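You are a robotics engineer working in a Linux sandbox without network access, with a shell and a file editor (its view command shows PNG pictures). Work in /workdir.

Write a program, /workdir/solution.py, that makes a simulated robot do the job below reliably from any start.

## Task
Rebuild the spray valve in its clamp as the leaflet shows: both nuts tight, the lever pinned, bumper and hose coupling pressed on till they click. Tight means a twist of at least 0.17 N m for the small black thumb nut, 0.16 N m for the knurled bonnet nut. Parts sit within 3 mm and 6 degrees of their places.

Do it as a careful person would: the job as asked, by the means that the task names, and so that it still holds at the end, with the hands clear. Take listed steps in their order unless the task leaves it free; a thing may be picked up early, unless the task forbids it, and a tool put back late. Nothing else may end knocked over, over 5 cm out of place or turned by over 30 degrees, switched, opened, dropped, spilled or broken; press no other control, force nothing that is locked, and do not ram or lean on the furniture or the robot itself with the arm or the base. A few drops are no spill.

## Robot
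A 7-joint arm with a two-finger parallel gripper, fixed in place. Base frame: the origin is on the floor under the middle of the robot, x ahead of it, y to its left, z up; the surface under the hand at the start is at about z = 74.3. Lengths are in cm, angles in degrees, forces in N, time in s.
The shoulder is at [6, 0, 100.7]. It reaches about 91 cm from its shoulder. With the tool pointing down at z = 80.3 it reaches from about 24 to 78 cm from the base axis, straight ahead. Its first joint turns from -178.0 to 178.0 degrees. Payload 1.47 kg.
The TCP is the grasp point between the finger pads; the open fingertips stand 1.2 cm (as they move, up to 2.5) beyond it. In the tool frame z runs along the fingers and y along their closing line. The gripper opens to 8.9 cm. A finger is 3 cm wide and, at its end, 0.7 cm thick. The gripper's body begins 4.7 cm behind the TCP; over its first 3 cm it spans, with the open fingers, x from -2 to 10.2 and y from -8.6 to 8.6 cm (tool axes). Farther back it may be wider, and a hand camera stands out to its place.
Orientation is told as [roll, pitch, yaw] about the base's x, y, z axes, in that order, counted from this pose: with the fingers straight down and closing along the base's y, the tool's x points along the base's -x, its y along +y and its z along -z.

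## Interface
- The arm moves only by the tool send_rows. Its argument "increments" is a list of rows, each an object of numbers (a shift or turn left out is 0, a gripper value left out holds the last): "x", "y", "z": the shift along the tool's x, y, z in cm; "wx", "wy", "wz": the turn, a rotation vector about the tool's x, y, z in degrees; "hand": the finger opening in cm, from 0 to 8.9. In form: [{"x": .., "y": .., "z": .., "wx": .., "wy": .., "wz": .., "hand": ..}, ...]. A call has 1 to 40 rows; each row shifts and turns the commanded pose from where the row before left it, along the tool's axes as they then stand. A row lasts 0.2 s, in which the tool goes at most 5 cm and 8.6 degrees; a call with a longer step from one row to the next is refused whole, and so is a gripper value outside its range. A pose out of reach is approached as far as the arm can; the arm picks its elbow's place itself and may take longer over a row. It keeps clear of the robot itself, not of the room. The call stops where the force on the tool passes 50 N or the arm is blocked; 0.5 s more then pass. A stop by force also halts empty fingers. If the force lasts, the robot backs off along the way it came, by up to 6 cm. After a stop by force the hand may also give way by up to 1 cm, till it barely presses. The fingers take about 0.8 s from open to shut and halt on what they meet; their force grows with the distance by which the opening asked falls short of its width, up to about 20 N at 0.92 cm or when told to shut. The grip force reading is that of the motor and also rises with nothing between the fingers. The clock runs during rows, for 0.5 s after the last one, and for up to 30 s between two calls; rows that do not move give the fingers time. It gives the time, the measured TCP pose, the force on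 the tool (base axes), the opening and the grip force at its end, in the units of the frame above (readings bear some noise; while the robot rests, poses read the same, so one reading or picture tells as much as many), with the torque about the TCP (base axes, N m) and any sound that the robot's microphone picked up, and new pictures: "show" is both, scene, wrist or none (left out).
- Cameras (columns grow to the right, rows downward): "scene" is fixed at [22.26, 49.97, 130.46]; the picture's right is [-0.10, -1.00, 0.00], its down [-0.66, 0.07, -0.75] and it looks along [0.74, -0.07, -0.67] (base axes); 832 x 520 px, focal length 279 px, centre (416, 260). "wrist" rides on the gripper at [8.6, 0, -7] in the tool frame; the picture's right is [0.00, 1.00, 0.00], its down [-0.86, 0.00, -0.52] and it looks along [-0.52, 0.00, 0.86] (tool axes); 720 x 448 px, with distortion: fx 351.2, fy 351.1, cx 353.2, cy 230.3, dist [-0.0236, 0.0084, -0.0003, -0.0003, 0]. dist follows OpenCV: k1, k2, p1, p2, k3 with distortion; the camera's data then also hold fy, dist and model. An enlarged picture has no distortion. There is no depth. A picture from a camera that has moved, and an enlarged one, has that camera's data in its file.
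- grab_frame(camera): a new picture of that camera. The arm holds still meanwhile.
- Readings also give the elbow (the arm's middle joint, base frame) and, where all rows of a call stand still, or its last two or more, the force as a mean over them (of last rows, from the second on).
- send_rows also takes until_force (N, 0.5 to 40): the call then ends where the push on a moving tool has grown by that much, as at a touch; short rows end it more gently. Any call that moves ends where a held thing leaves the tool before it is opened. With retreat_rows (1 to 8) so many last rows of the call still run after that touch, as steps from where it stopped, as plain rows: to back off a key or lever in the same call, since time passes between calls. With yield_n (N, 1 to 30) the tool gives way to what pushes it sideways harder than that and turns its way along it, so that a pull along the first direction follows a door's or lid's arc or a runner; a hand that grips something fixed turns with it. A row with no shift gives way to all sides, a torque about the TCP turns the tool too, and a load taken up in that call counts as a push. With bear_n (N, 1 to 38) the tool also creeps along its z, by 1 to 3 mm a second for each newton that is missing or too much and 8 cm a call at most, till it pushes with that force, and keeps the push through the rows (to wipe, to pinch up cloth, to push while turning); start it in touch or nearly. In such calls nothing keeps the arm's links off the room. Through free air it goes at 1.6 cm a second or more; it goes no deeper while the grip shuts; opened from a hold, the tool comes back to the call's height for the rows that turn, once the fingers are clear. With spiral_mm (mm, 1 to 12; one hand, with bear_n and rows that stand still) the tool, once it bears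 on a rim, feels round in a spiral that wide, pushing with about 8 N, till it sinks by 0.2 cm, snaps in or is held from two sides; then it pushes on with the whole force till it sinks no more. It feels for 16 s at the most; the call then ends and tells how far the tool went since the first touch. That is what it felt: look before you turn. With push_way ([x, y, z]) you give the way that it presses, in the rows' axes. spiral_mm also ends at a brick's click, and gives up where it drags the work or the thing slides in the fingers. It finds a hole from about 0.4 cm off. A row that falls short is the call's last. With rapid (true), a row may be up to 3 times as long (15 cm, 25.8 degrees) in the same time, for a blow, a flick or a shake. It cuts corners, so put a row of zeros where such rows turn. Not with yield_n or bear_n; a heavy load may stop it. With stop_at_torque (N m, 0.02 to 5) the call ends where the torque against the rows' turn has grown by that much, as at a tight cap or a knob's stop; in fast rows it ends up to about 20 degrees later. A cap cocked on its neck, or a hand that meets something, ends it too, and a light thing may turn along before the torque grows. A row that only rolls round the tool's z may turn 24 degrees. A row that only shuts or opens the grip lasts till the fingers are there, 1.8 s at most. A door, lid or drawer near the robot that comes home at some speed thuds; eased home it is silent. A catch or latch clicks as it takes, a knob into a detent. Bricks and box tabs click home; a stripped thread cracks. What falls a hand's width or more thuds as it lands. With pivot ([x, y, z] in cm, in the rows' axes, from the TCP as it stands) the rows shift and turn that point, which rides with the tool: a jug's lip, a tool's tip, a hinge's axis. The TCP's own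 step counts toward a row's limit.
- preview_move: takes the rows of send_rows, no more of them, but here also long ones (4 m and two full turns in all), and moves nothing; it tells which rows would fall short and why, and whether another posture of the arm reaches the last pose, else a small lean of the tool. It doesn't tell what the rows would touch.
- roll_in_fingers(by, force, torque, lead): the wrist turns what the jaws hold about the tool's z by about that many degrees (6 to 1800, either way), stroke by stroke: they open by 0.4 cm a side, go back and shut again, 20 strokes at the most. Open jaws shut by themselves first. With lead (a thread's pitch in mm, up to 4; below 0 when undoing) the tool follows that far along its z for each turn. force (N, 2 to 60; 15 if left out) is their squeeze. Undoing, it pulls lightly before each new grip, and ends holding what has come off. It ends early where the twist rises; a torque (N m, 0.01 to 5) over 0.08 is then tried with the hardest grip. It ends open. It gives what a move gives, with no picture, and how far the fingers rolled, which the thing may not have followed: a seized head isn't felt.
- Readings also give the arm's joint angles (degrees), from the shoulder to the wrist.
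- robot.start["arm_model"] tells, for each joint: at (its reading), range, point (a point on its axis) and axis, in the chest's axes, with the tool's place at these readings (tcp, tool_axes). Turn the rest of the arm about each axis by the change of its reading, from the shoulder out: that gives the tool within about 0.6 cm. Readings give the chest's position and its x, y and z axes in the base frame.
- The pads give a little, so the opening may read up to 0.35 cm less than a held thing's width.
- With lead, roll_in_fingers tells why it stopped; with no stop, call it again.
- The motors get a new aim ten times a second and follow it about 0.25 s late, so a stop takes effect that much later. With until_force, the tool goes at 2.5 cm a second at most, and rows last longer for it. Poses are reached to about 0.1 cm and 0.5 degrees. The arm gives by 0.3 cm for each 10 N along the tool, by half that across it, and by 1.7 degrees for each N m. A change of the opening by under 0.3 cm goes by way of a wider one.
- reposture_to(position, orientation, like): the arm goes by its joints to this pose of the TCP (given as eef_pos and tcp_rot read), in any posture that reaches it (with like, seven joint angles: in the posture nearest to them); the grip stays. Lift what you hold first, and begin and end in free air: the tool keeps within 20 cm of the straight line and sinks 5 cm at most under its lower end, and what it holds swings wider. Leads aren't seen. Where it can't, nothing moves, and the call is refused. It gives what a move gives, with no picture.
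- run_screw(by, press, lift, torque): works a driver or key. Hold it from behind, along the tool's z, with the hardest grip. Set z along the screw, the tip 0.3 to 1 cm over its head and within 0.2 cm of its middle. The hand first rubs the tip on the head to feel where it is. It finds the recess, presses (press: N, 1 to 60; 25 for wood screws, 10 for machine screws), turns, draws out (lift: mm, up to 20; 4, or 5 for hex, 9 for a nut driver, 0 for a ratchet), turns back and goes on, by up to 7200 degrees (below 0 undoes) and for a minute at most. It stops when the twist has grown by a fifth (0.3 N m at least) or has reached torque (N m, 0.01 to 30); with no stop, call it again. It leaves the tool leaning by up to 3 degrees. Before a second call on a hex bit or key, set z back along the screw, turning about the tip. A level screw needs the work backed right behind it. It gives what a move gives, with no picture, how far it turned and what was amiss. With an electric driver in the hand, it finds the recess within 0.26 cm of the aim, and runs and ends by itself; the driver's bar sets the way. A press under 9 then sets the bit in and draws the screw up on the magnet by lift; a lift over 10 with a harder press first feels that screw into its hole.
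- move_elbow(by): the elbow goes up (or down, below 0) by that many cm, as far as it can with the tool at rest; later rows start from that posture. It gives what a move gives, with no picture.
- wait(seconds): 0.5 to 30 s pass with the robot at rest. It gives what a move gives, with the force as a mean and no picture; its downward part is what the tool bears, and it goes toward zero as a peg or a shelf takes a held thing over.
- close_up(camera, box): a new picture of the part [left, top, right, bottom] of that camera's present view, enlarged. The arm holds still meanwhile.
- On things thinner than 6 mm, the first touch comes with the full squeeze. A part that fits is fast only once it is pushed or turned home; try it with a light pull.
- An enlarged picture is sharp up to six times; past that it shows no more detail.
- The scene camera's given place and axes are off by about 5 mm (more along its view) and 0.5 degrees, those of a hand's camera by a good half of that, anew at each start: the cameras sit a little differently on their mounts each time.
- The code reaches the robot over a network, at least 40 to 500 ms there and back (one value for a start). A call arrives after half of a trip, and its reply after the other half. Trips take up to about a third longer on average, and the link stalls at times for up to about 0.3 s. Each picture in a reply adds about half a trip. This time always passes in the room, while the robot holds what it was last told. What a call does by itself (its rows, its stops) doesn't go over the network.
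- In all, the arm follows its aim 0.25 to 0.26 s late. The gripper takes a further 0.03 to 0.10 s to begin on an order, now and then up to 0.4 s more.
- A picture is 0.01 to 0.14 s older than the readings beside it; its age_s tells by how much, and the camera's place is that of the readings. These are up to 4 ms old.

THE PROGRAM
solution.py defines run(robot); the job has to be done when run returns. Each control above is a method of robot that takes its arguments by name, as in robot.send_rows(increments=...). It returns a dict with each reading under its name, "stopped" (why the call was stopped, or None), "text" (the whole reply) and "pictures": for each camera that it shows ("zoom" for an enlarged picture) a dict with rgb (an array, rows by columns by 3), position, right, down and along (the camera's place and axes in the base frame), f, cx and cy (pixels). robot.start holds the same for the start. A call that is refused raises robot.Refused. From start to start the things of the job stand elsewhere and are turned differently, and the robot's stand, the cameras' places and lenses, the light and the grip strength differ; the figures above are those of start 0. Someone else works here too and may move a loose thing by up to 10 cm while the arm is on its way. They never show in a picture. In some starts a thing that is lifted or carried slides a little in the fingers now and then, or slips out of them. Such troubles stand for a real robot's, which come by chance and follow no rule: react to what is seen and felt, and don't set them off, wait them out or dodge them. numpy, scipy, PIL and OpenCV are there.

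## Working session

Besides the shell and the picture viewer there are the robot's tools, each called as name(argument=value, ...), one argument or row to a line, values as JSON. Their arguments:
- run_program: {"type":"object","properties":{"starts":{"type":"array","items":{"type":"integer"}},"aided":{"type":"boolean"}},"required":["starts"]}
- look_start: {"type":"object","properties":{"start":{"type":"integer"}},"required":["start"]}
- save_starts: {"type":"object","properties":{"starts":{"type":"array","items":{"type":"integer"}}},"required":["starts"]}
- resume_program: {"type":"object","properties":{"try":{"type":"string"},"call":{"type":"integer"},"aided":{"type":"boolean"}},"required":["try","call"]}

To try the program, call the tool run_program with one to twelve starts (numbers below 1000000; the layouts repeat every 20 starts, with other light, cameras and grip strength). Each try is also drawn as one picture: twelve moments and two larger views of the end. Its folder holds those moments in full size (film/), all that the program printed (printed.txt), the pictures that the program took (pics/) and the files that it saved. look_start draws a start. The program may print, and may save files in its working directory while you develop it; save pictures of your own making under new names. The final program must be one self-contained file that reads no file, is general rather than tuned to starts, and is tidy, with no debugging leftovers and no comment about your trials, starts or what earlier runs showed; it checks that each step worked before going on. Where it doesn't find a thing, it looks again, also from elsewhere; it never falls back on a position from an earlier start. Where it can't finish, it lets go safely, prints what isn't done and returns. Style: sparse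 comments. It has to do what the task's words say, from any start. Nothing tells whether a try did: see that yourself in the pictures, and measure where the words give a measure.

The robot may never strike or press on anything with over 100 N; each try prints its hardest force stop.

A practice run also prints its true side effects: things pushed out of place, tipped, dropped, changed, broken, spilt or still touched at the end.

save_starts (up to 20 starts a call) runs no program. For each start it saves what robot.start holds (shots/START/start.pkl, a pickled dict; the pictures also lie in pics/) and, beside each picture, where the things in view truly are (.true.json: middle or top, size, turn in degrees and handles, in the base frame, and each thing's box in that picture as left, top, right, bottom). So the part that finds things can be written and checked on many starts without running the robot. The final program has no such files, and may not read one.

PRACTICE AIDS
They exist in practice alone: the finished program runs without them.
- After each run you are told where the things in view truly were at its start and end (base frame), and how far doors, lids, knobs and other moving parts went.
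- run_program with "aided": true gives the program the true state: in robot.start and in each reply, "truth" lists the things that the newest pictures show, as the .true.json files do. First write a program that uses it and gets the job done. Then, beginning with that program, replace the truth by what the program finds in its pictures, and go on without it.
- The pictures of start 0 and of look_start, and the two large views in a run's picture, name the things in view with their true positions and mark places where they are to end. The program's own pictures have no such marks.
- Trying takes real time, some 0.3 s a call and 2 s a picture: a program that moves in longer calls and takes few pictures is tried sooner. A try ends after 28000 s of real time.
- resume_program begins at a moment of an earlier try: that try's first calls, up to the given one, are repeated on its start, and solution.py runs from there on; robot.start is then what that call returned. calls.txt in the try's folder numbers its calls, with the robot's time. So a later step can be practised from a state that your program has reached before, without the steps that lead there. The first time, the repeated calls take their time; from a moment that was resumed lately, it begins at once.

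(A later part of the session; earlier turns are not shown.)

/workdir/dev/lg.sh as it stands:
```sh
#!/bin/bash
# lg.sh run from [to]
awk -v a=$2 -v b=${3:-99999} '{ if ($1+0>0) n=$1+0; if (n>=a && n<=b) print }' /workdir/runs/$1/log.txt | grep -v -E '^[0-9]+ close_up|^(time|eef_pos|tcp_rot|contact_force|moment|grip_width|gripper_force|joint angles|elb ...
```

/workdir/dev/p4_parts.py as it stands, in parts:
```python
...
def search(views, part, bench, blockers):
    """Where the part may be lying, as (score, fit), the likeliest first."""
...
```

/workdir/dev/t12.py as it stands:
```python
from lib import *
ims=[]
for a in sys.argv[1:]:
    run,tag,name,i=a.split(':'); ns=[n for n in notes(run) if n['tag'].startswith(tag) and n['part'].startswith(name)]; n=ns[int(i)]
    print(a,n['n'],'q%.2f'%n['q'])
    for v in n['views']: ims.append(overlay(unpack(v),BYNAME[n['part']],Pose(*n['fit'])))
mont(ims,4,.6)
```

run_program(
  starts=[8,3,9,12,6,14],
  aided=true,
)

```text
start 8: the program ran to its end; ended at 1107 s after 490 calls; force stops 0; side effects: none; picture: runs/028_start8/film.png
truly, at the start (base frame, cm): face gasket middle [40.5, 39.9, 74.5], turned -18.0 degrees; spray face middle [66.1, 43.4, 74.7], turned -65.0 degrees; valve spring middle [28.1, 43.1, 74.9], turned -67.0 degrees; valve stem middle [56.9, 50.7, 75.7], turned 107.0 degrees; grip sleeve middle [67.4, 22.2, 75.6], turned 45.0 degrees; squeeze lever middle [55.4, 33.8, 74.9], turned -126.0 degrees; pivot pin middle [58.1, 24.8, 76.1], turned -45.0 degrees; small black thumb nut middle [49.1, 35.6, 74.9], turned 158.0 degrees; rubber bumper middle [43.0, 50.1, 75.5], turned 32.0 degrees; knurled bonnet nut middle [56.0, 16.3, 74.9], turned 58.0 degrees; hose coupling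 middle [62.9, 16.3, 75.5], turned -135.0 degrees
truly, at the end (base frame, cm): spray face middle [52.7, 49.1, 82.2], turned -106.0 degrees; valve spring middle [59.7, 42.0, 79.0], turned -47.0 degrees; valve stem middle [56.8, 50.7, 75.7], turned 106.0 degrees; squeeze lever middle [55.4, 33.8, 74.9], turned -126.0 degrees; pivot pin middle [58.1, 24.8, 76.1], turned -45.0 degrees; small black thumb nut middle [52.6, 49.1, 83.3], turned -31.0 degrees; rubber bumper middle [52.6, 49.1, 81.6], turned 42.0 degrees; knurled bonnet nut middle [56.0, 16.3, 74.9], turned 58.0 degrees; hose coupling middle [62.9, 16.3, 75.5], turned -135.0 degrees; spray valve leaflet middle [76.5, 62.6, 87.3], turned -43.0 degrees
Trouble: the fingers did not close on the stem.
Trouble: the fingers did not close on the stem.
Trouble: the fingers did not close on the stem.
Trouble: the fingers did not close on the stem.
Trouble: the fingers did not close on the stem.
Trouble: the fingers did not close on the stem.
Trouble: the gasket is no longer where it was.
Trouble: the fingers have no way to the stem.
Trouble: the fingers have no way to the stem.
Trouble: the fingers have no way to the stem.
Trouble: the fingers have no way to the stem.
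Trouble: the fingers have no way to the stem.
Trouble: the fingers have no way to the stem.
Trouble: the fingers have no way to the stem.
Trouble: the fingers have no way to the stem.
Trouble: the fingers have no way to the stem.
Trouble: the fingers have no way to the stem.
Trouble: the fingers have no way to the stem.
Trouble: the fingers have no way to the stem.
Stopped: the stem would not go into its place. Not done: stem, bonnet nut, sleeve, coupling, lever, pin.

start 3: the program ran to its end; ended at 888 s after 435 calls; force stops 0; side effects: none; picture: runs/028_start3/film.png
truly, at the start (base frame, cm): face gasket middle [56.0, 0.0, 74.5], turned -98.0 degrees; spray face middle [45.9, 1.8, 74.7], turned 1.0 degrees; valve spring middle [73.8, -2.9, 75.2], turned -152.0 degrees; valve stem middle [76.7, 1.2, 75.7], turned -25.0 degrees; grip sleeve middle [58.4, -32.0, 75.6], turned 0.0 degrees; squeeze lever middle [62.3, -19.8, 74.9], turned 50.0 degrees; pivot pin middle [53.6, -23.5, 76.1], turned -90.0 degrees; small black thumb nut middle [73.3, -20.5, 74.9], turned -100.0 degrees; rubber bumper middle [67.6, 9.7, 75.5], turned -143.0 degrees; knurled bonnet nut middle [76.5, -31.7, 75.0], turned -84.0 degrees; hose coupling middle [50.9, -33.0, 75.5], turned 180.0 degrees
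truly, at the end (base frame, cm): spray face middle [67.0, -2.5, 82.2], turned -49.0 degrees; grip sleeve middle [66.9, -18.1, 78.7], turned 173.0 degrees; squeeze lever middle [66.8, -13.7, 83.2], turned -91.0 degrees; pivot pin middle [66.8, -7.9, 83.3], turned -90.0 degrees; small black thumb nut middle [66.9, -2.5, 83.3], turned -161.0 degrees; rubber bumper middle [66.9, -2.5, 81.6], turned -43.0 degrees; knurled bonnet nut middle [66.9, -12.5, 81.0], turned 46.0 degrees; hose coupling middle [66.9, -23.2, 78.8], turned -32.0 degrees; spray valve leaflet middle [93.2, -12.5, 87.3], turned -98.0 degrees
The valve is rebuilt.

start 9: the program ran to its end; ended at 1087 s after 597 calls; force stops 0; side effects: none; picture: runs/028_start9/film.png
truly, at the start (base frame, cm): face gasket middle [46.5, 33.2, 75.0], turned -51.0 degrees; spray face middle [41.5, 16.7, 74.4], turned 102.0 degrees; valve spring middle [55.7, 33.2, 75.2], turned 165.0 degrees; valve stem middle [67.0, 39.5, 75.7], turned -15.0 degrees; grip sleeve middle [74.5, 8.0, 75.6], turned 45.0 degrees; squeeze lever middle [85.3, 9.1, 74.6], turned 100.0 degrees; pivot pin middle [65.1, 10.6, 76.1], turned -45.0 degrees; small black thumb nut middle [58.0, 28.2, 74.9], turned 120.0 degrees; rubber bumper middle [69.4, 16.9, 75.5], turned -52.0 degrees; knurled bonnet nut middle [51.2, 40.8, 75.0], turned 33.0 degrees; hose coupling middle [69.9, 2.1, 75.5], turned -135.0 degrees
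truly, at the end (base frame, cm): spray face middle [59.6, 34.9, 82.2], turned 70.0 degrees; valve stem middle [66.7, 27.8, 81.3], turned -55.0 degrees; grip sleeve middle [70.7, 23.9, 78.8], turned 45.0 degrees; squeeze lever middle [73.3, 35.8, 74.9], turned 7.0 degrees; pivot pin middle [65.1, 10.6, 76.1], turned -45.0 degrees; small black thumb nut middle [59.7, 34.9, 83.3], turned 176.0 degrees; rubber bumper middle [59.7, 34.9, 81.6], turned -32.0 degrees; knurled bonnet nut middle [66.8, 27.9, 81.0], turned 27.0 degrees; hose coupling middle [74.3, 20.3, 78.8], turned 48.0 degrees; spray valve leaflet middle [86.0, 44.9, 87.3], turned -42.0 degrees
Trouble: the coupling is no longer where it was.
Trouble: the fingers have no way to the lever.
Trouble: the fingers have no way to the lever.
Trouble: the fingers have no way to the lever.
Trouble: the lever slipped out.
Trouble: the lever is no longer where it was.
Trouble: the fingers have no way to the lever.
Trouble: the fingers have no way to the lever.
Trouble: the fingers have no way to the lever.
Trouble: the fingers have no way to the lever.
Trouble: the fingers have no way to the lever.
Trouble: the fingers have no way to the lever.
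Trouble: the fingers have no way to the lever.
Stopped: the lever would not go into its place. Not done: lever, pin.

start 12: the program ran to its end; ended at 1152 s after 475 calls; force stops 0; side effects: none; picture: runs/028_start12/film.png
truly, at the start (base frame, cm): face gasket middle [43.7, 42.5, 74.5], turned -35.0 degrees; spray face middle [49.9, 22.2, 74.7], turned -137.0 degrees; valve spring middle [52.9, 15.1, 74.9], turned -103.0 degrees; valve stem middle [50.2, 45.8, 75.7], turned 133.0 degrees; grip sleeve middle [67.4, 22.2, 75.6], turned 45.0 degrees; squeeze lever middle [66.3, 38.2, 74.9], turned 61.0 degrees; pivot pin middle [58.1, 24.8, 76.1], turned -45.0 degrees; small black thumb nut middle [26.4, 41.1, 74.6], turned 1.0 degrees; rubber bumper middle [54.6, 61.5, 75.5], turned 25.0 degrees; knurled bonnet nut middle [34.3, 32.7, 74.7], turned 166.0 degrees; hose coupling middle [62.9, 16.3, 75.5], turned -135.0 degrees
truly, at the end (base frame, cm): spray face middle [52.7, 49.1, 82.2], turned -30.0 degrees; valve stem middle [59.6, 42.0, 81.3], turned 111.0 degrees; grip sleeve middle [63.6, 38.0, 78.8], turned 45.0 degrees; squeeze lever middle [60.5, 41.1, 83.2], turned -46.0 degrees; pivot pin middle [56.4, 45.2, 83.3], turned -45.0 degrees; small black thumb nut middle [52.6, 49.1, 83.3], turned 31.0 degrees; rubber bumper middle [52.6, 49.1, 81.6], turned -25.0 degrees; knurled bonnet nut middle [59.7, 42.0, 81.0], turned -91.0 degrees; hose coupling middle [67.2, 34.5, 78.8], turned 68.0 degrees; spray valve leaflet middle [82.7, 57.4, 87.3], turned -40.0 degrees
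The valve is rebuilt.

start 6: the program ran to its end; ended at 1467 s after 867 calls; force stops 0; side effects: none; picture: runs/028_start6/film.png
truly, at the start (base frame, cm): face gasket middle [46.7, -8.4, 74.5], turned -73.0 degrees; spray face middle [67.8, -19.6, 74.7], turned 119.0 degrees; valve spring middle [55.6, 3.3, 74.9], turned 146.0 degrees; valve stem middle [32.6, -39.2, 75.4], turned 161.0 degrees; grip sleeve middle [48.4, -42.0, 75.6], turned 0.0 degrees; squeeze lever middle [51.7, -27.6, 74.9], turned 67.0 degrees; pivot pin middle [43.6, -33.5, 76.1], turned -90.0 degrees; small black thumb nut middle [34.5, -9.3, 74.6], turned -19.0 degrees; rubber bumper middle [61.8, -1.8, 75.5], turned 18.0 degrees; knurled bonnet nut middle [52.4, -58.5, 74.7], turned 127.0 degrees; hose coupling middle [41.0, -42.9, 75.5], turned 180.0 degrees
truly, at the end (base frame, cm): spray face middle [56.9, -12.5, 82.2], turned 117.0 degrees; valve stem middle [56.9, -22.5, 81.3], turned -66.0 degrees; grip sleeve middle [56.9, -28.1, 78.8], turned 0.0 degrees; squeeze lever middle [51.3, -22.1, 75.0], turned -84.0 degrees; pivot pin middle [45.1, -23.5, 74.8], turned -131.0 degrees; small black thumb nut middle [56.9, -12.5, 83.3], turned -90.0 degrees; rubber bumper middle [56.9, -12.5, 81.6], turned -173.0 degrees; knurled bonnet nut middle [56.9, -22.5, 81.0], turned 46.0 degrees; hose coupling middle [56.9, -33.1, 78.8], turned 172.0 degrees
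Trouble: the fingers did not close on the lever.
Trouble: the fingers did not close on the lever.
Trouble: the fingers met something near the lever.
Trouble: the lever slipped out.
Trouble: the pin did not go in.
Trouble: the lever is no longer where it was.
Trouble: the lever is no longer where it was.
Trouble: the lever is no longer where it was.
Trouble: the arm did not get there (None).
Stopped: the lever was not found. Not done: lever, pin.

start 14: the program ran to its end; ended at 1035 s after 488 calls; force stops 0; side effects: none; picture: runs/028_start14/film.png
truly, at the start (base frame, cm): face gasket middle [46.4, 29.7, 74.5], turned -31.0 degrees; spray face middle [55.5, 29.3, 74.7], turned 52.0 degrees; valve spring middle [47.5, 21.3, 75.2], turned -173.0 degrees; valve stem middle [48.6, 41.8, 75.7], turned 67.0 degrees; grip sleeve middle [71.0, 11.6, 75.6], turned 45.0 degrees; squeeze lever middle [75.8, 33.5, 74.9], turned -39.0 degrees; pivot pin middle [61.6, 14.1, 76.1], turned -45.0 degrees; small black thumb nut middle [54.0, 13.1, 74.9], turned -60.0 degrees; rubber bumper middle [34.9, 28.1, 75.4], turned -90.0 degrees; knurled bonnet nut middle [60.2, 43.1, 75.0], turned -16.0 degrees; hose coupling middle [66.4, 5.7, 75.5], turned -135.0 degrees
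truly, at the end (base frame, cm): spray face middle [56.2, 38.5, 82.2], turned -70.0 degrees; valve stem middle [63.2, 31.4, 81.3], turned -73.0 degrees; grip sleeve middle [67.2, 27.4, 78.8], turned 44.0 degrees; squeeze lever middle [75.8, 33.5, 74.9], turned -39.0 degrees; pivot pin middle [61.6, 14.1, 76.1], turned -45.0 degrees; small black thumb nut middle [56.1, 38.5, 83.3], turned -100.0 degrees; rubber bumper middle [56.1, 38.5, 81.6], turned 180.0 degrees; knurled bonnet nut middle [63.2, 31.4, 81.0], turned -112.0 degrees; hose coupling middle [69.9, 24.7, 76.2], turned -77.0 degrees; spray valve leaflet middle [82.5, 51.6, 87.3], turned -54.0 degrees
Trouble: the coupling slipped out.
Stopped: the coupling was not found. Not done: coupling, lever, pin.
```

```bash
cd /workdir/dev; W=190 ./lg.sh 028_start8 47 66; echo; grep -E "^  # (plan|laid_flat|TROUBLE|pick|at_seat)" ../runs/028_start9/log.txt | grep -i lever | cut -c1-200 | head -30
```

```text
47 61.8 repo [36.33 -2.75 19.67] -94.8 [21. -1.9] F [-0.3 0.1 0. ] Mz -0.01 w 8.88 0.0 
48 64.2 send {4} [36.49 -1.5 16.37] -94.8 [21. -1.9] F [-0.6 0.4 -0.8] Mz 0.02 w 8.88 0.0 
50 66.0 send {2} [36.24 -2.71 19.53] -94.8 [21. -1.9] F [-0.6 0.3 -0.3] Mz 0.0 w 8.88 0.1 
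51 68.0 repo [38.72 -23.59 19.67] -74.8 [20.6 5.4] F [0.5 -0.4 0.2] Mz 0.0 w 8.88 0.1 
52 69.7 send {4} [38.45 -22.33 16.38] -74.8 [20.5 5.5] F [0. -0.7 -0.3] Mz 0.02 w 8.88 0.1 
54 71.4 send {2} [38.69 -23.54 19.75] -74.8 [20.5 5.4] F [0.1 -0.5 -0.6] Mz 0.01 w 8.88 0.1 
55 73.6 repo [18.98 -22.58 19.64] -55.2 [17.3 12.1] F [0.6 -0.6 0.1] Mz -0.05 w 8.88 0.1 
56 75.9 send {4} [18.1 -21.49 16.34] -55.2 [17.3 12.1] F [0.2 0.5 -0.3] Mz -0.01 w 8.88 0.1 
58 77.5 send {2} [18.77 -22.71 19.7 ] -55.2 [17.4 12. ] F [-1.1 0.2 -0.1] Mz 0.0 w 8.88 0.1 
59 79.7 repo [-1.26 -20.9 19.65] -34.9 [12. 17.5] F [-0.3 -0.1 -0.2] Mz -0.01 w 8.88 0.1 
60 82.1 send {4} [-2.47 -20.22 16.27] -34.9 [12. 17.5] F [1. -0.4 -0.1] Mz -0.01 w 8.88 0.1 
 # == gasket
62 103.7 send {2} [-1.6 -21.12 19.68] -34.9 [12.1 17.4] F [0.4 0.4 -0.2] Mz 0.0 w 8.88 0.1 
63 105.8 repo [1.51 -2.24 18.1 ] -33.9 [3.2 1.2] F [0.7 0.7 -0.1] Mz 0.03 w 8.88 0.0 
65 109.4 repo [8.31 -3.17 18.27] -155.0 [0.8 0.2] F [0.6 -0.2 0.1] Mz 0.01 w 8.88 0.1 
 # laid_flat stem q0.67 L21.8 [0.02 -0. 0. ] [0. 0. 0.] true-fit [0.06 0.09 0.01] {'tilt': 0}
 # plan stem cost 11.0 at [1.91 4.13 0. ] ax [-0. 0. 1.] tilts 5 5 grasp [-0.85 0. 3.19] way [0. 0. 0.]

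  # at_seat lever 0.03/19 0.04/19 0.04/20 0.04/21 None None true [25.21 -0.26 -8.73] 0
  # laid_flat lever q0.78 L28.5 [-0.05 -0.    0.  ] [ 0.  -0.  -0.6] true-fit [-0.03  0.08  0.02] {'tilt': 0}
  # laid_flat lever q0.68 L28.5 [ 0.07  0.08 -0.  ] [-0.   0.  -0.7] true-fit [-0.15 -0.01 -0.28] {'tilt': 0}
  # TROUBLE the fingers have no way to the lever
  # at_seat lever 0.07/18 0.02/19 0.02/20 0.04/21 None None true [25.21 -0.26 -8.73] 0
  # laid_flat lever q0.73 L28.6 [ 0.06 -0.02  0.  ] [ 0.   0.  -0.1] true-fit [-0.12  0.09  0.02] {'tilt': 0}
  # laid_flat lever q0.76 L28.6 [-0.08  0.02 -0.  ] [0.  0.  0.1] true-fit [ 0.02  0.07 -0.28] {'tilt': 0}
  # TROUBLE the fingers have no way to the lever
  # at_seat lever 0.05/19 0.04/19 0.04/20 0.04/20 None None true [25.21 -0.26 -8.73] 0
  # laid_flat lever q0.81 L28.5 [ 0.08  0.   -0.  ] [ 0.  -0.  -0.7] true-fit [-0.17  0.07  0.02] {'tilt': 0}
  # laid_flat lever q0.52 L28.5 [ 0.07  0.08 -0.  ] [-0.  -0.  -0.9] true-fit [-0.16 -0.02 -0.28] {'tilt': 0}
  # TROUBLE the fingers have no way to the lever
  # at_seat lever 0.04/18 0.01/19 0.02/20 0.03/21 None None true [25.21 -0.26 -8.73] 0
  # laid_flat lever q0.71 L28.6 [-0.04 -0.04  0.  ] [0.  0.  0.2] true-fit [-0.03  0.08  0.02] {'tilt': 0}
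  # laid_flat lever q0.80 L28.7 [-0.08  0.02  0.  ] [0.  0.  0.7] true-fit [ 0.    0.05 -0.28] {'tilt': 0}
  # plan lever cost 6.9 at [38.08 -1.38  0.57] ax [-0.2  -0.28  0.94] tilts 21 5 grasp [ 0.19 -0.    2.2 ] way [0. 0. 0.]
  # pick lever q0.41 L15.0 [ 0.13 -0.16 -0.03] [0. 0. 0.] true-fit [-0.13  0.3  -0.22] {'tilt': 0}
  # TROUBLE the lever slipped out
  # at_seat lever 0.01/18 0.02/22 0.00/23 0.01/23 None None true [-2.15 10.13 -8.43] 180
  # laid_flat lever q0.62 L12.0 [ 0.12 -0.01  0.  ] [ 0.  -0.   6.9] true-fit [0.41 0.32 0.32] {'tilt': 180}
  # laid_flat lever q0.63 L11.9 [-0.08 -0.29 -0.  ] [ 0.  -0.   6.9] true-fit [0.61 0.61 0.02] {'tilt': 180}
  # plan lever cost 3.7 at [ 7.34  8.37 -0.53] ax [-0.06 -0.12  0.99] tilts 22 15 grasp [ 4.5 -0.   2.9] way [0.71 0.71 0.4 ]
  # pick lever q0.08 L15.0 [-0.    0.28  0.01] [0. 0. 0.] true-fit [ 0.58 -0.25  0.79] {'tilt': 180}
  # TROUBLE the lever is no longer where it was
  # at_seat lever 0.03/19 0.03/19 0.03/20 0.03/20 None None true [-2.15 10.13 -8.43] 180
  # laid_flat lever q0.30 L28.9 [-0.13  0.12 -0.  ] [ 0.  -0.  -0.4] true-fit [ 0.11 -0.24  0.32] {'tilt': 180}
  # laid_flat lever q0.36 L28.8 [-0.18  0.2  -0.  ] [ 0.  -0.  -0.4] true-fit [ 0.16 -0.32  0.02] {'tilt': 180}
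  # TROUBLE the fingers have no way to the lever
  # at_seat lever 0.05/19 0.05/19 0.04/20 0.06/20 None None true [-2.15 10.13 -8.43] 180
  # laid_flat lever q0.25 L28.8 [-0.08  0.14 -0.  ] [ 0.  -0.  -0.3] true-fit [ 0.04 -0.28  0.32] {'tilt': 180}
```

```bash
cd /workdir/dev; for p in gasket "spray face" "thumb nut" bumper spring stem "bonnet nut" sleeve coupling lever pin; do echo "$p:"; grep -h "at_seat $p" ../runs/028_start*/log.txt | python3 -c "
import sys,re
neg=[];pos=[]
for l in sys.stdin:
    qs=re.findall(r'(\d\.\d\d)/(\d+)',l); m=re.search(r'true \[(.*?)\]',l)
    t=[float(x) for x in m.group(1).split()] if m else [99]
    best=max(qs) if qs else None
    (pos if max(map(abs,t))<1 else neg).append('%s/%s'%best+('!' if ('None None' in l)==(max(map(abs,t))<1) else ''))
print('  in:',*pos);print('  out:',*neg)"; done
```

```text
gasket:
  in: 0.68/54 0.70/54 0.74/54 0.74/54 0.72/54 0.72/54
  out: 0.09/54 0.14/53 0.09/54 0.09/54 0.11/54 0.09/54 0.10/54
spray face:
  in: 1.00/22 1.00/22 1.00/22 1.00/22 1.00/22 1.00/22
  out: 0.00/0 0.00/0 0.00/0 0.00/0 0.00/0 0.00/0
thumb nut:
  in: 0.69/26 0.69/26 0.69/26 0.67/26 0.69/26 0.78/26 0.68/26 0.72/26 0.66/26 0.76/26 0.67/26 0.69/26
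  out: 0.12/26 0.14/26 0.13/26 0.12/26 0.12/26 0.15/26
bumper:
  in: 0.61/72 0.57/72 0.62/73 0.59/73 0.63/72 0.61/72
  out: 0.11/74 0.11/73 0.13/76 0.13/76 0.12/76 0.09/73
spring:
  in:
  out: 0.17/21 0.19/21 0.14/21 0.12/21 0.14/21 0.16/21
stem:
  in: 0.71/5 0.57/5 0.85/5 0.81/5 0.80/6
  out: 0.00/7 0.00/7 0.00/7 0.00/8 0.00/9 0.00/8 0.04/8 0.00/7 0.01/11 0.03/9 0.00/7 0.00/8 0.00/7 0.00/8 0.00/8 0.00/8 0.00/7
bonnet nut:
  in: 0.44/27 0.46/27 0.49/27 0.47/27 0.47/27 0.49/27 0.60/27 0.44/27 0.51/27 0.47/27
  out: 0.10/27 0.13/27 0.14/27 0.13/27 0.11/27
sleeve:
  in: 0.68/43 0.71/49 0.69/49 0.74/49 0.71/49
  out: 0.06/49 0.06/49 0.07/49 0.07/49 0.07/49
coupling:
  in: 0.41/25 0.61/24 0.70/24 0.63/24
  out: 0.08/25 0.17/25 0.29/25 0.20/24 0.22/24 0.27/25 0.30/25
lever:
  in: 0.81/18 0.82/18 0.86/24 0.40/25 0.40/24 0.39/25 0.36/25
  out: 0.07/18 0.01/24 0.01/24 0.03/25 0.05/25 0.05/25 0.05/25 0.13/21 0.04/21 0.07/18 0.05/19 0.04/18 0.02/22 0.03/20 0.06/20 0.06/20 0.06/20 0.05/20 0.06/19 0.06/20
pin:
  in: 0.82/13 0.68/13
  out: 0.17/13 0.11/13 0.06/13
```

```bash
cd /workdir/dev; W=170 ./lg.sh 028_start8 66 76; echo; awk '/== lever/{f=1} f' ../runs/028_start6/log.txt | grep -E "^  # (plan|TROUBLE|pick|at_seat|short)|left the" | sed -E 's/ \[(-?[0-9]+, ){6}-?[0-9]+\]//; s/  */ /g' | cut -c1-170 | head -60
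```

```text
 # laid_flat stem q0.67 L21.8 [0.02 -0. 0. ] [0. 0. 0.] true-fit [0.06 0.09 0.01] {'tilt': 0}
 # plan stem cost 11.0 at [1.91 4.13 0. ] ax [-0. 0. 1.] tilts 5 5 grasp [-0.85 0. 3.19] way [0. 0. 0.]
67 116.5 repo [1.93 3.66 18.08] -90.1 [5. -0.3] F [1.1 -0.4 0.1] Mz 0.0 w 8.88 0.0 
68 118.6 send {6} [1.87 4.59 6.23] -90.2 [4.8 -0. ] F [0.8 0.1 0.2] Mz -0.02 w 1.99 0.0 
 # pick stem q0.77 L5.7 [0.04 -0.02 0.04] [0. 0. 0.] true-fit [-0.14 0.08 -0.03] {'tilt': 0}
70 121.6 send {8, until_force: 5} [2.06 5. 3.3 ] -90.2 [4.8 -0. ] F [-0.3 0.7 -0.4] Mz 0.0 w 1.99 0.0 
71 122.8 send {2} [1.82 5.07 3.2 ] -90.2 [4.8 -0. ] F [-0.7 -0. 0. ] Mz -0.02 w 1.99 0.1 
72 124.0 send {2} [1.84 5.07 3.22] -90.2 [4.8 -0. ] F [0.5 -0.5 0.2] Mz 0.02 w 1.99 0.0 
73 125.2 send {2} [1.9 4.96 3.19] -90.2 [4.8 -0. ] F [-0.2 -0.1 -0.1] Mz -0.01 w 1.99 0.0 
74 126.6 send {2} [1.9 4.96 3.18] -90.2 [4.8 -0. ] F [0.4 0.3 0.1] Mz 0.01 w 1.21 28.5 
 # TROUBLE the fingers did not close on the stem
75 128.0 send {2} [1.91 4.97 3.19] -90.2 [4.8 -0. ] F [0.2 0.8 -0.9] Mz 0.02 w 2.24 0.1 
76 129.2 send {2} [1.99 4.75 6.47] -90.2 [5. -0.] F [-0.4 -0.2 0.8] Mz 0.0 w 2.24 0.1 

 # at_seat lever 0.00/22 0.00/23 0.01/24 0.01/24 None None true [ 4.03 -5.18 -8.41] 0
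 # plan lever cost 4.1 at [16.89 -5.92 0.57] ax [-0.07 -0.16 0.98] tilts 22 20 grasp [0.21 0. 2.47] way [0. 0. 0.]
 # pick lever q0.88 L6.8 [ 0.03 -0.02 -0.05] [0. 0. 0.] true-fit [-0.21 -0.02 0.08] {'tilt': 0}
 # TROUBLE the fingers did not close on the lever
 # at_seat lever 0.01/24 0.02/25 0.03/25 0.03/25 None None true [ 4.03 -5.18 -8.41] 0
 # plan lever cost 4.1 at [16.94 -6.02 0.67] ax [-0.09 -0.2 0.98] tilts 23 20 grasp [ 0.22 -0. 2.43] way [0. 0. 0.]
 # pick lever q0.94 L10.4 [-0.07 -0.11 -0.09] [0. 0. 0.] true-fit [-0.04 0.04 0.02] {'tilt': 0}
 # TROUBLE the fingers did not close on the lever
 # at_seat lever 0.05/24 0.05/25 0.04/25 0.03/26 None None true [ 3.93 -5.08 -8.41] 0
 # plan lever cost 7.4 at [16.74 -5.89 0.57] ax [-0.04 -0.08 1. ] tilts 45 45 grasp [-0.74 0. 2.21] way [0. 0. 0.]
 # pick lever q0.88 L9.8 [-0.08 -0.01 -0.04] [0. 0. 0.] true-fit [-0.13 -0.09 0.07] {'tilt': 0}
 # TROUBLE the fingers met something near the lever
 # at_seat lever 0.04/25 0.05/25 0.04/25 0.03/26 None None true [ 3.93 -5.08 -8.41] 0
 # plan lever cost 7.5 at [16.75 -5.9 0.57] ax [-0.14 -0.31 0.94] tilts 21 5 grasp [-0.66 0. 2.52] way [0. 0. 0.]
 # pick lever q0.45 L7.7 [-0.06 -0.2 -0.07] [0. 0. 0.] true-fit [-0.13 0.09 0.07] {'tilt': 0}
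 # TROUBLE the lever slipped out
 # at_seat lever 0.04/25 0.04/25 0.04/25 0.05/25 None None true [ 1.03 6.92 -8.41] 0
 # plan lever cost 3.6 at [10.18 6.58 0.62] ax [-0.05 0.28 0.96] tilts 17 0 grasp [0. 0. 2.33] way [0. 0. 0.]
 # pick lever q0.70 L15.0 [-0.03 -0.17 -0.14] [0. 0. 0.] true-fit [0.12 0.14 0.12] {'tilt': 0}
 # short lever 1.13 side [0.04 0.03] F [0.4 0. 0.5]
 # short lever -0.12 side [ 0.15 -0.03] F [-1.5 -0.2 2.1]
 # at_seat lever 0.86/24 0.71/24 0.48/24 0.31/24 [ 0.23 -0.03 -0.12] [ 6.1 0.8 -0.1] true [ 0.43 0.02 -0.11] 1
 # at_seat pin 0.05/13 0.06/13 0.05/13 0.00/13 0.00/13 None None true [15.73 -7.21 13.21] 90
 # plan pin cost 1.8 at [ 20.98 -11.49 1.76] ax [ 0.03 -1. -0. ] tilts 0 0 grasp [-2.05 0. 4.41] way [ 0.09 -3.3 -0. ]
 # pick pin q0.56 L7.0 [-0.05 -0.02 0.05] [0. 0. 0.] true-fit [ 0. 0.13 -0.11] {'tilt': 90}
 # short pin 2.15 side [0.23 0.04] F [0.1 0.4 0.2]
 # short pin 2.13 side [0.1 0.03] F [ 1. -0.5 1.8]
 # short pin 2.12 side [-0.08 0.03] F [0.4 1.2 0.8]
 # short pin 2.12 side [0.1 0.08] F [ 1.5 -1.2 0. ]
 # short pin 2.14 side [-0.02 -0.06] F [0.6 1.7 3. ]
 # short pin 2.11 side [ 0.31 -0.07] F [1.6 0.4 1.5]
 # short pin 2.08 side [-0.19 0.05] F [ 0.1 -0.3 1. ]
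 # short pin 2.08 side [0.12 0.08] F [ 1.8 -0.7 0.7]
 # short pin 2.06 side [-0.09 0.01] F [0.1 0.6 2. ]
 # short pin 2.11 side [ 0.12 -0.06] F [0.9 0.7 1.2]
 # short pin 2.06 side [-0.11 0.04] F [ 0.9 -0.5 0.9]
 # short pin 2.05 side [ 0.5 -0.01] F [ 1.5 -0.1 -0.2]
 # short pin 2.06 side [-0.26 0.04] F [ 3.3 -0.1 -0.3]
 # short pin 2.05 side [-0.05 0.07] F [0.7 0.2 0.5]
 # short pin 2.05 side [-0. -0.01] F [0.5 1. 0.3]
 # short pin 2.02 side [ 0.57 -0.03] F [0.5 1.6 0.3]
 # short pin 1.99 side [-0.44 0.03] F [0. 0.3 1.3]
 # TROUBLE the pin did not go in
 # at_seat lever 0.03/22 0.40/25 0.40/24 0.39/24 [-0.13 -0.22 0.81] [10.1 -3. -2.9] true [ 0.23 -0.58 -0.11] 1
 # plan lever cost 3.0 at [14.09 5.92 0.57] ax [0.02 0.17 0.98] tilts 10 0 grasp [0. 0. 2.21] way [0. 0. 0.]
 # pick lever q0.00 L15.0 [0. 0. 0.] [0. 0. 0.] true-fit [-3.88 -8.11 7.04] {'tilt': 1}
 # TROUBLE the lever is no longer where it was
 # at_seat lever 0.05/18 0.40/24 0.38/25 0.35/25 [-0.4 -0.46 0.63] [ 9.2 -3.6 -2.8] true [ 0.23 -0.58 -0.11] 1
 # plan lever cost 0.7 at [22.56 8.27 0.57] ax [-0. -0. 1.] tilts 0 0 grasp [0. 0. 2.05] way [0. 0. 0.]
 # pick lever q0.00 L15.0 [0. 0. 0.] [0. 0. 0.] true-fit [ 8.05 10.05 8.34] {'tilt': 1}
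 # TROUBLE the lever is no longer where it was
 # at_seat lever 0.03/24 0.39/25 0.37/25 0.38/26 [ 0.24 -0.36 0.79] [10.6 -3.7 -2.6] true [ 0.23 -0.58 -0.11] 1
 # plan lever cost 1.2 at [11.36 9.41 1.22] ax [ 0.06 -0.14 0.99] tilts 9 0 grasp [0. 0. 2.05] way [0. 0. 0.]
 # pick lever q0.00 L15.0 [0. 0. 0.] [0. 0. 0.] true-fit [-2.11 -8.83 8.98] {'tilt': 1}
 # TROUBLE the lever is no longer where it was
 # at_seat lever 0.17/19 0.36/24 0.36/25 0.35/25 [-0.39 -0.47 0.63] [ 9.2 -4.5 -2.4] true [ 0.23 -0.58 -0.11] 1
 # plan lever cost 4.8 at [12.01 -9.18 0.57] ax [0.02 0.26 0.97] tilts 15 0 grasp [0.96 0. 2.33] way [0. 0. 0.]
 # TROUBLE the arm did not get there (None)
 # at_seat lever 0.13/20 0.13/21 0.04/25 0.04/26 None None true [-1.47 -5.58 -8.31] 78
 # TROUBLE the lever was not found
```

```bash
cd /workdir/dev; grep -n "left the" ../runs/028_start{14,9}/log.txt | sed -E 's/ \[(-?[0-9]+, ){6}-?[0-9]+\]//; s/  */ /g' | cut -c1-200; n=$(grep "left the" ../runs/028_start14/log.txt | cut -d' ' -f1); W=170 ./lg.sh 028_start14 $((n-8)) $((n+6));  n=$(grep "left the" ../runs/028_start9/log.txt | cut -d' ' -f1); W=170 ./lg.sh 028_start9 $((n-6)) $((n+1)); export OPENBLAS_NUM_THREADS=1; python3 t12.py 028_start14:at_seat:coupling:-1 028_start9:laid:lever:-1 028_start6:laid:lever:0 028_start6:laid:lever:-1
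```

```text
../runs/028_start14/log.txt:448:363 853.8 send {5} [22.87 -1.46 15.59] -179.8 [10.2 -0.1] F [ 0.1 -0.1 -1.3] Mz -0.01 w 0.01 22.9 stopped in row 2: the held thing left the tool; the commanded pose is 
../runs/028_start9/log.txt:602:486 951.1 send {11, until_force: 6} [ 9.51 -0.1 12.2 ] -179.9 [-0.2 5.1] F [ 0.1 -0.3 0.6] Mz 0.01 w 0.0 19.0 stopped in row 7: the held thing left the tool; the command
355 841.7 send {7} [30.33 -16.01 5.78] -179.7 [0.2 0. ] F [-0.5 0.9 0.3] Mz 0.01 w 3.76 0.0 
356 842.8 send {2} [30.69 -16.02 5.78] -179.7 [0.2 0. ] F [0.1 0.6 0.5] Mz 0.02 w 3.76 0.1 
 # pick coupling q0.77 L12.6 [0.04 -0.01 -0.04] [0. 0. 0.] true-fit [0. -0.14 -0.09] {'tilt': 90}
358 845.4 send {7, until_force: 5} [30.74 -15.94 3.19] -179.7 [0.2 0. ] F [0.2 -0.5 -1. ] Mz 0.01 w 3.76 0.0 
359 846.5 send {2} [30.59 -16.1 3.32] -179.7 [0.2 0. ] F [0.4 -0.5 -0.1] Mz -0.01 w 3.76 0.1 
360 847.9 send {2} [30.59 -16.07 3.31] -179.7 [0.2 0. ] F [-0.8 1.3 0.4] Mz -0.01 w 2.4 28.2 
361 849.2 send {3} [30.55 -16.11 6.23] -179.7 [0.1 0. ] F [0.8 -0.3 -0.2] Mz -0.02 w 2.4 28.0 
362 852.7 send {14} [22.74 -1.69 15.79] -179.8 [10. -0.1] F [-0.1 0.3 -0.1] Mz 0.0 w 1.9 1.6 
363 853.8 send {5} [22.87 -1.46 15.59] -179.8 [10.2 -0.1] F [0.1 -0.1 -1.3] Mz -0.01 w 0.01 22.9 stopped in row 2: the held thing left the tool; the commanded pose is now
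 # TROUBLE the coupling slipped out
364 855.1 send {2} [22.8 -1.54 15.36] -179.8 [10.1 -0.1] F [0.1 -0.2 0.2] Mz 0.01 w 0.99 0.0 
365 856.3 send {2} [22.5 -2.11 18.26] -179.8 [10.1 -0.1] F [1.1 -1.3 -0.7] Mz -0.03 w 0.99 0.1 
366 858.0 repo [26.88 -7.24 18.2 ] -156.0 [1.8 0.6] F [0.1 0.6 0.5] Mz 0.01 w 0.99 0.1 
367 860.1 send {3} [26.91 -7.24 18.25] -156.1 [1.8 0.5] F [-0.2 -0.1 -0.2] Mz 0.01 w 8.83 0.1 
369 862.0 repo [14.89 -0.48 18.18] -114.6 [0.6 -1.3] F [-1.6 -0.8 0.4] Mz 0.02 w 8.83 0.1 
480 944.6 send {2} [9.63 0.08 17.37] -179.9 [-0.2 5.1] F [0.2 0.8 0.1] Mz 0.02 w 1.26 24.8 
 # measure lever q0.28 L15.0 [0.13 0.01 -0. ] [0. 0. 0.] true-fit [0.06 0. -0.32] {'tilt': 18}
 # measure lever q0.62 L15.0 [0.05 -0.04 -0.63] [0. -1. -0.] true-fit [0.13 0.05 0.37] {'tilt': 18}
482 946.2 send {4} [9.53 0.08 13.27] -179.9 [-0.2 5.1] F [0.6 -0.2 0.2] Mz 0.0 w 1.26 24.7 
483 947.3 send {2} [9.51 0.12 13.12] -179.9 [-0.2 5.1] F [-1.1 0.8 -0.6] Mz -0.01 w 1.26 24.8 
484 948.2 send {2} [9.7 -0.06 13.21] -179.9 [-0.2 5.1] F [-0.1 -0.4 -1.5] Mz 0.03 w 1.26 24.6 
485 949.2 send {2} [9.67 -0.03 13.09] -179.9 [-0.2 5.1] F [0.4 -0.4 -0.4] Mz -0.01 w 1.26 25.1 
486 951.1 send {11, until_force: 6} [9.51 -0.1 12.2 ] -179.9 [-0.2 5.1] F [0.1 -0.3 0.6] Mz 0.01 w 0.0 19.0 stopped in row 7: the held thing left the tool; the commanded 
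 # TROUBLE the lever slipped out
487 952.3 send {2} [9.53 -0.11 12.19] -179.9 [-0.2 5.1] F [0.8 -0.6 0.3] Mz 0.02 w 1.01 0.1 
028_start14:at_seat:coupling:-1 370 q0.29
028_start9:laid:lever:-1 595 q0.32
028_start6:laid:lever:0 366 q0.89
028_start6:laid:lever:-1 777 q0.55
```

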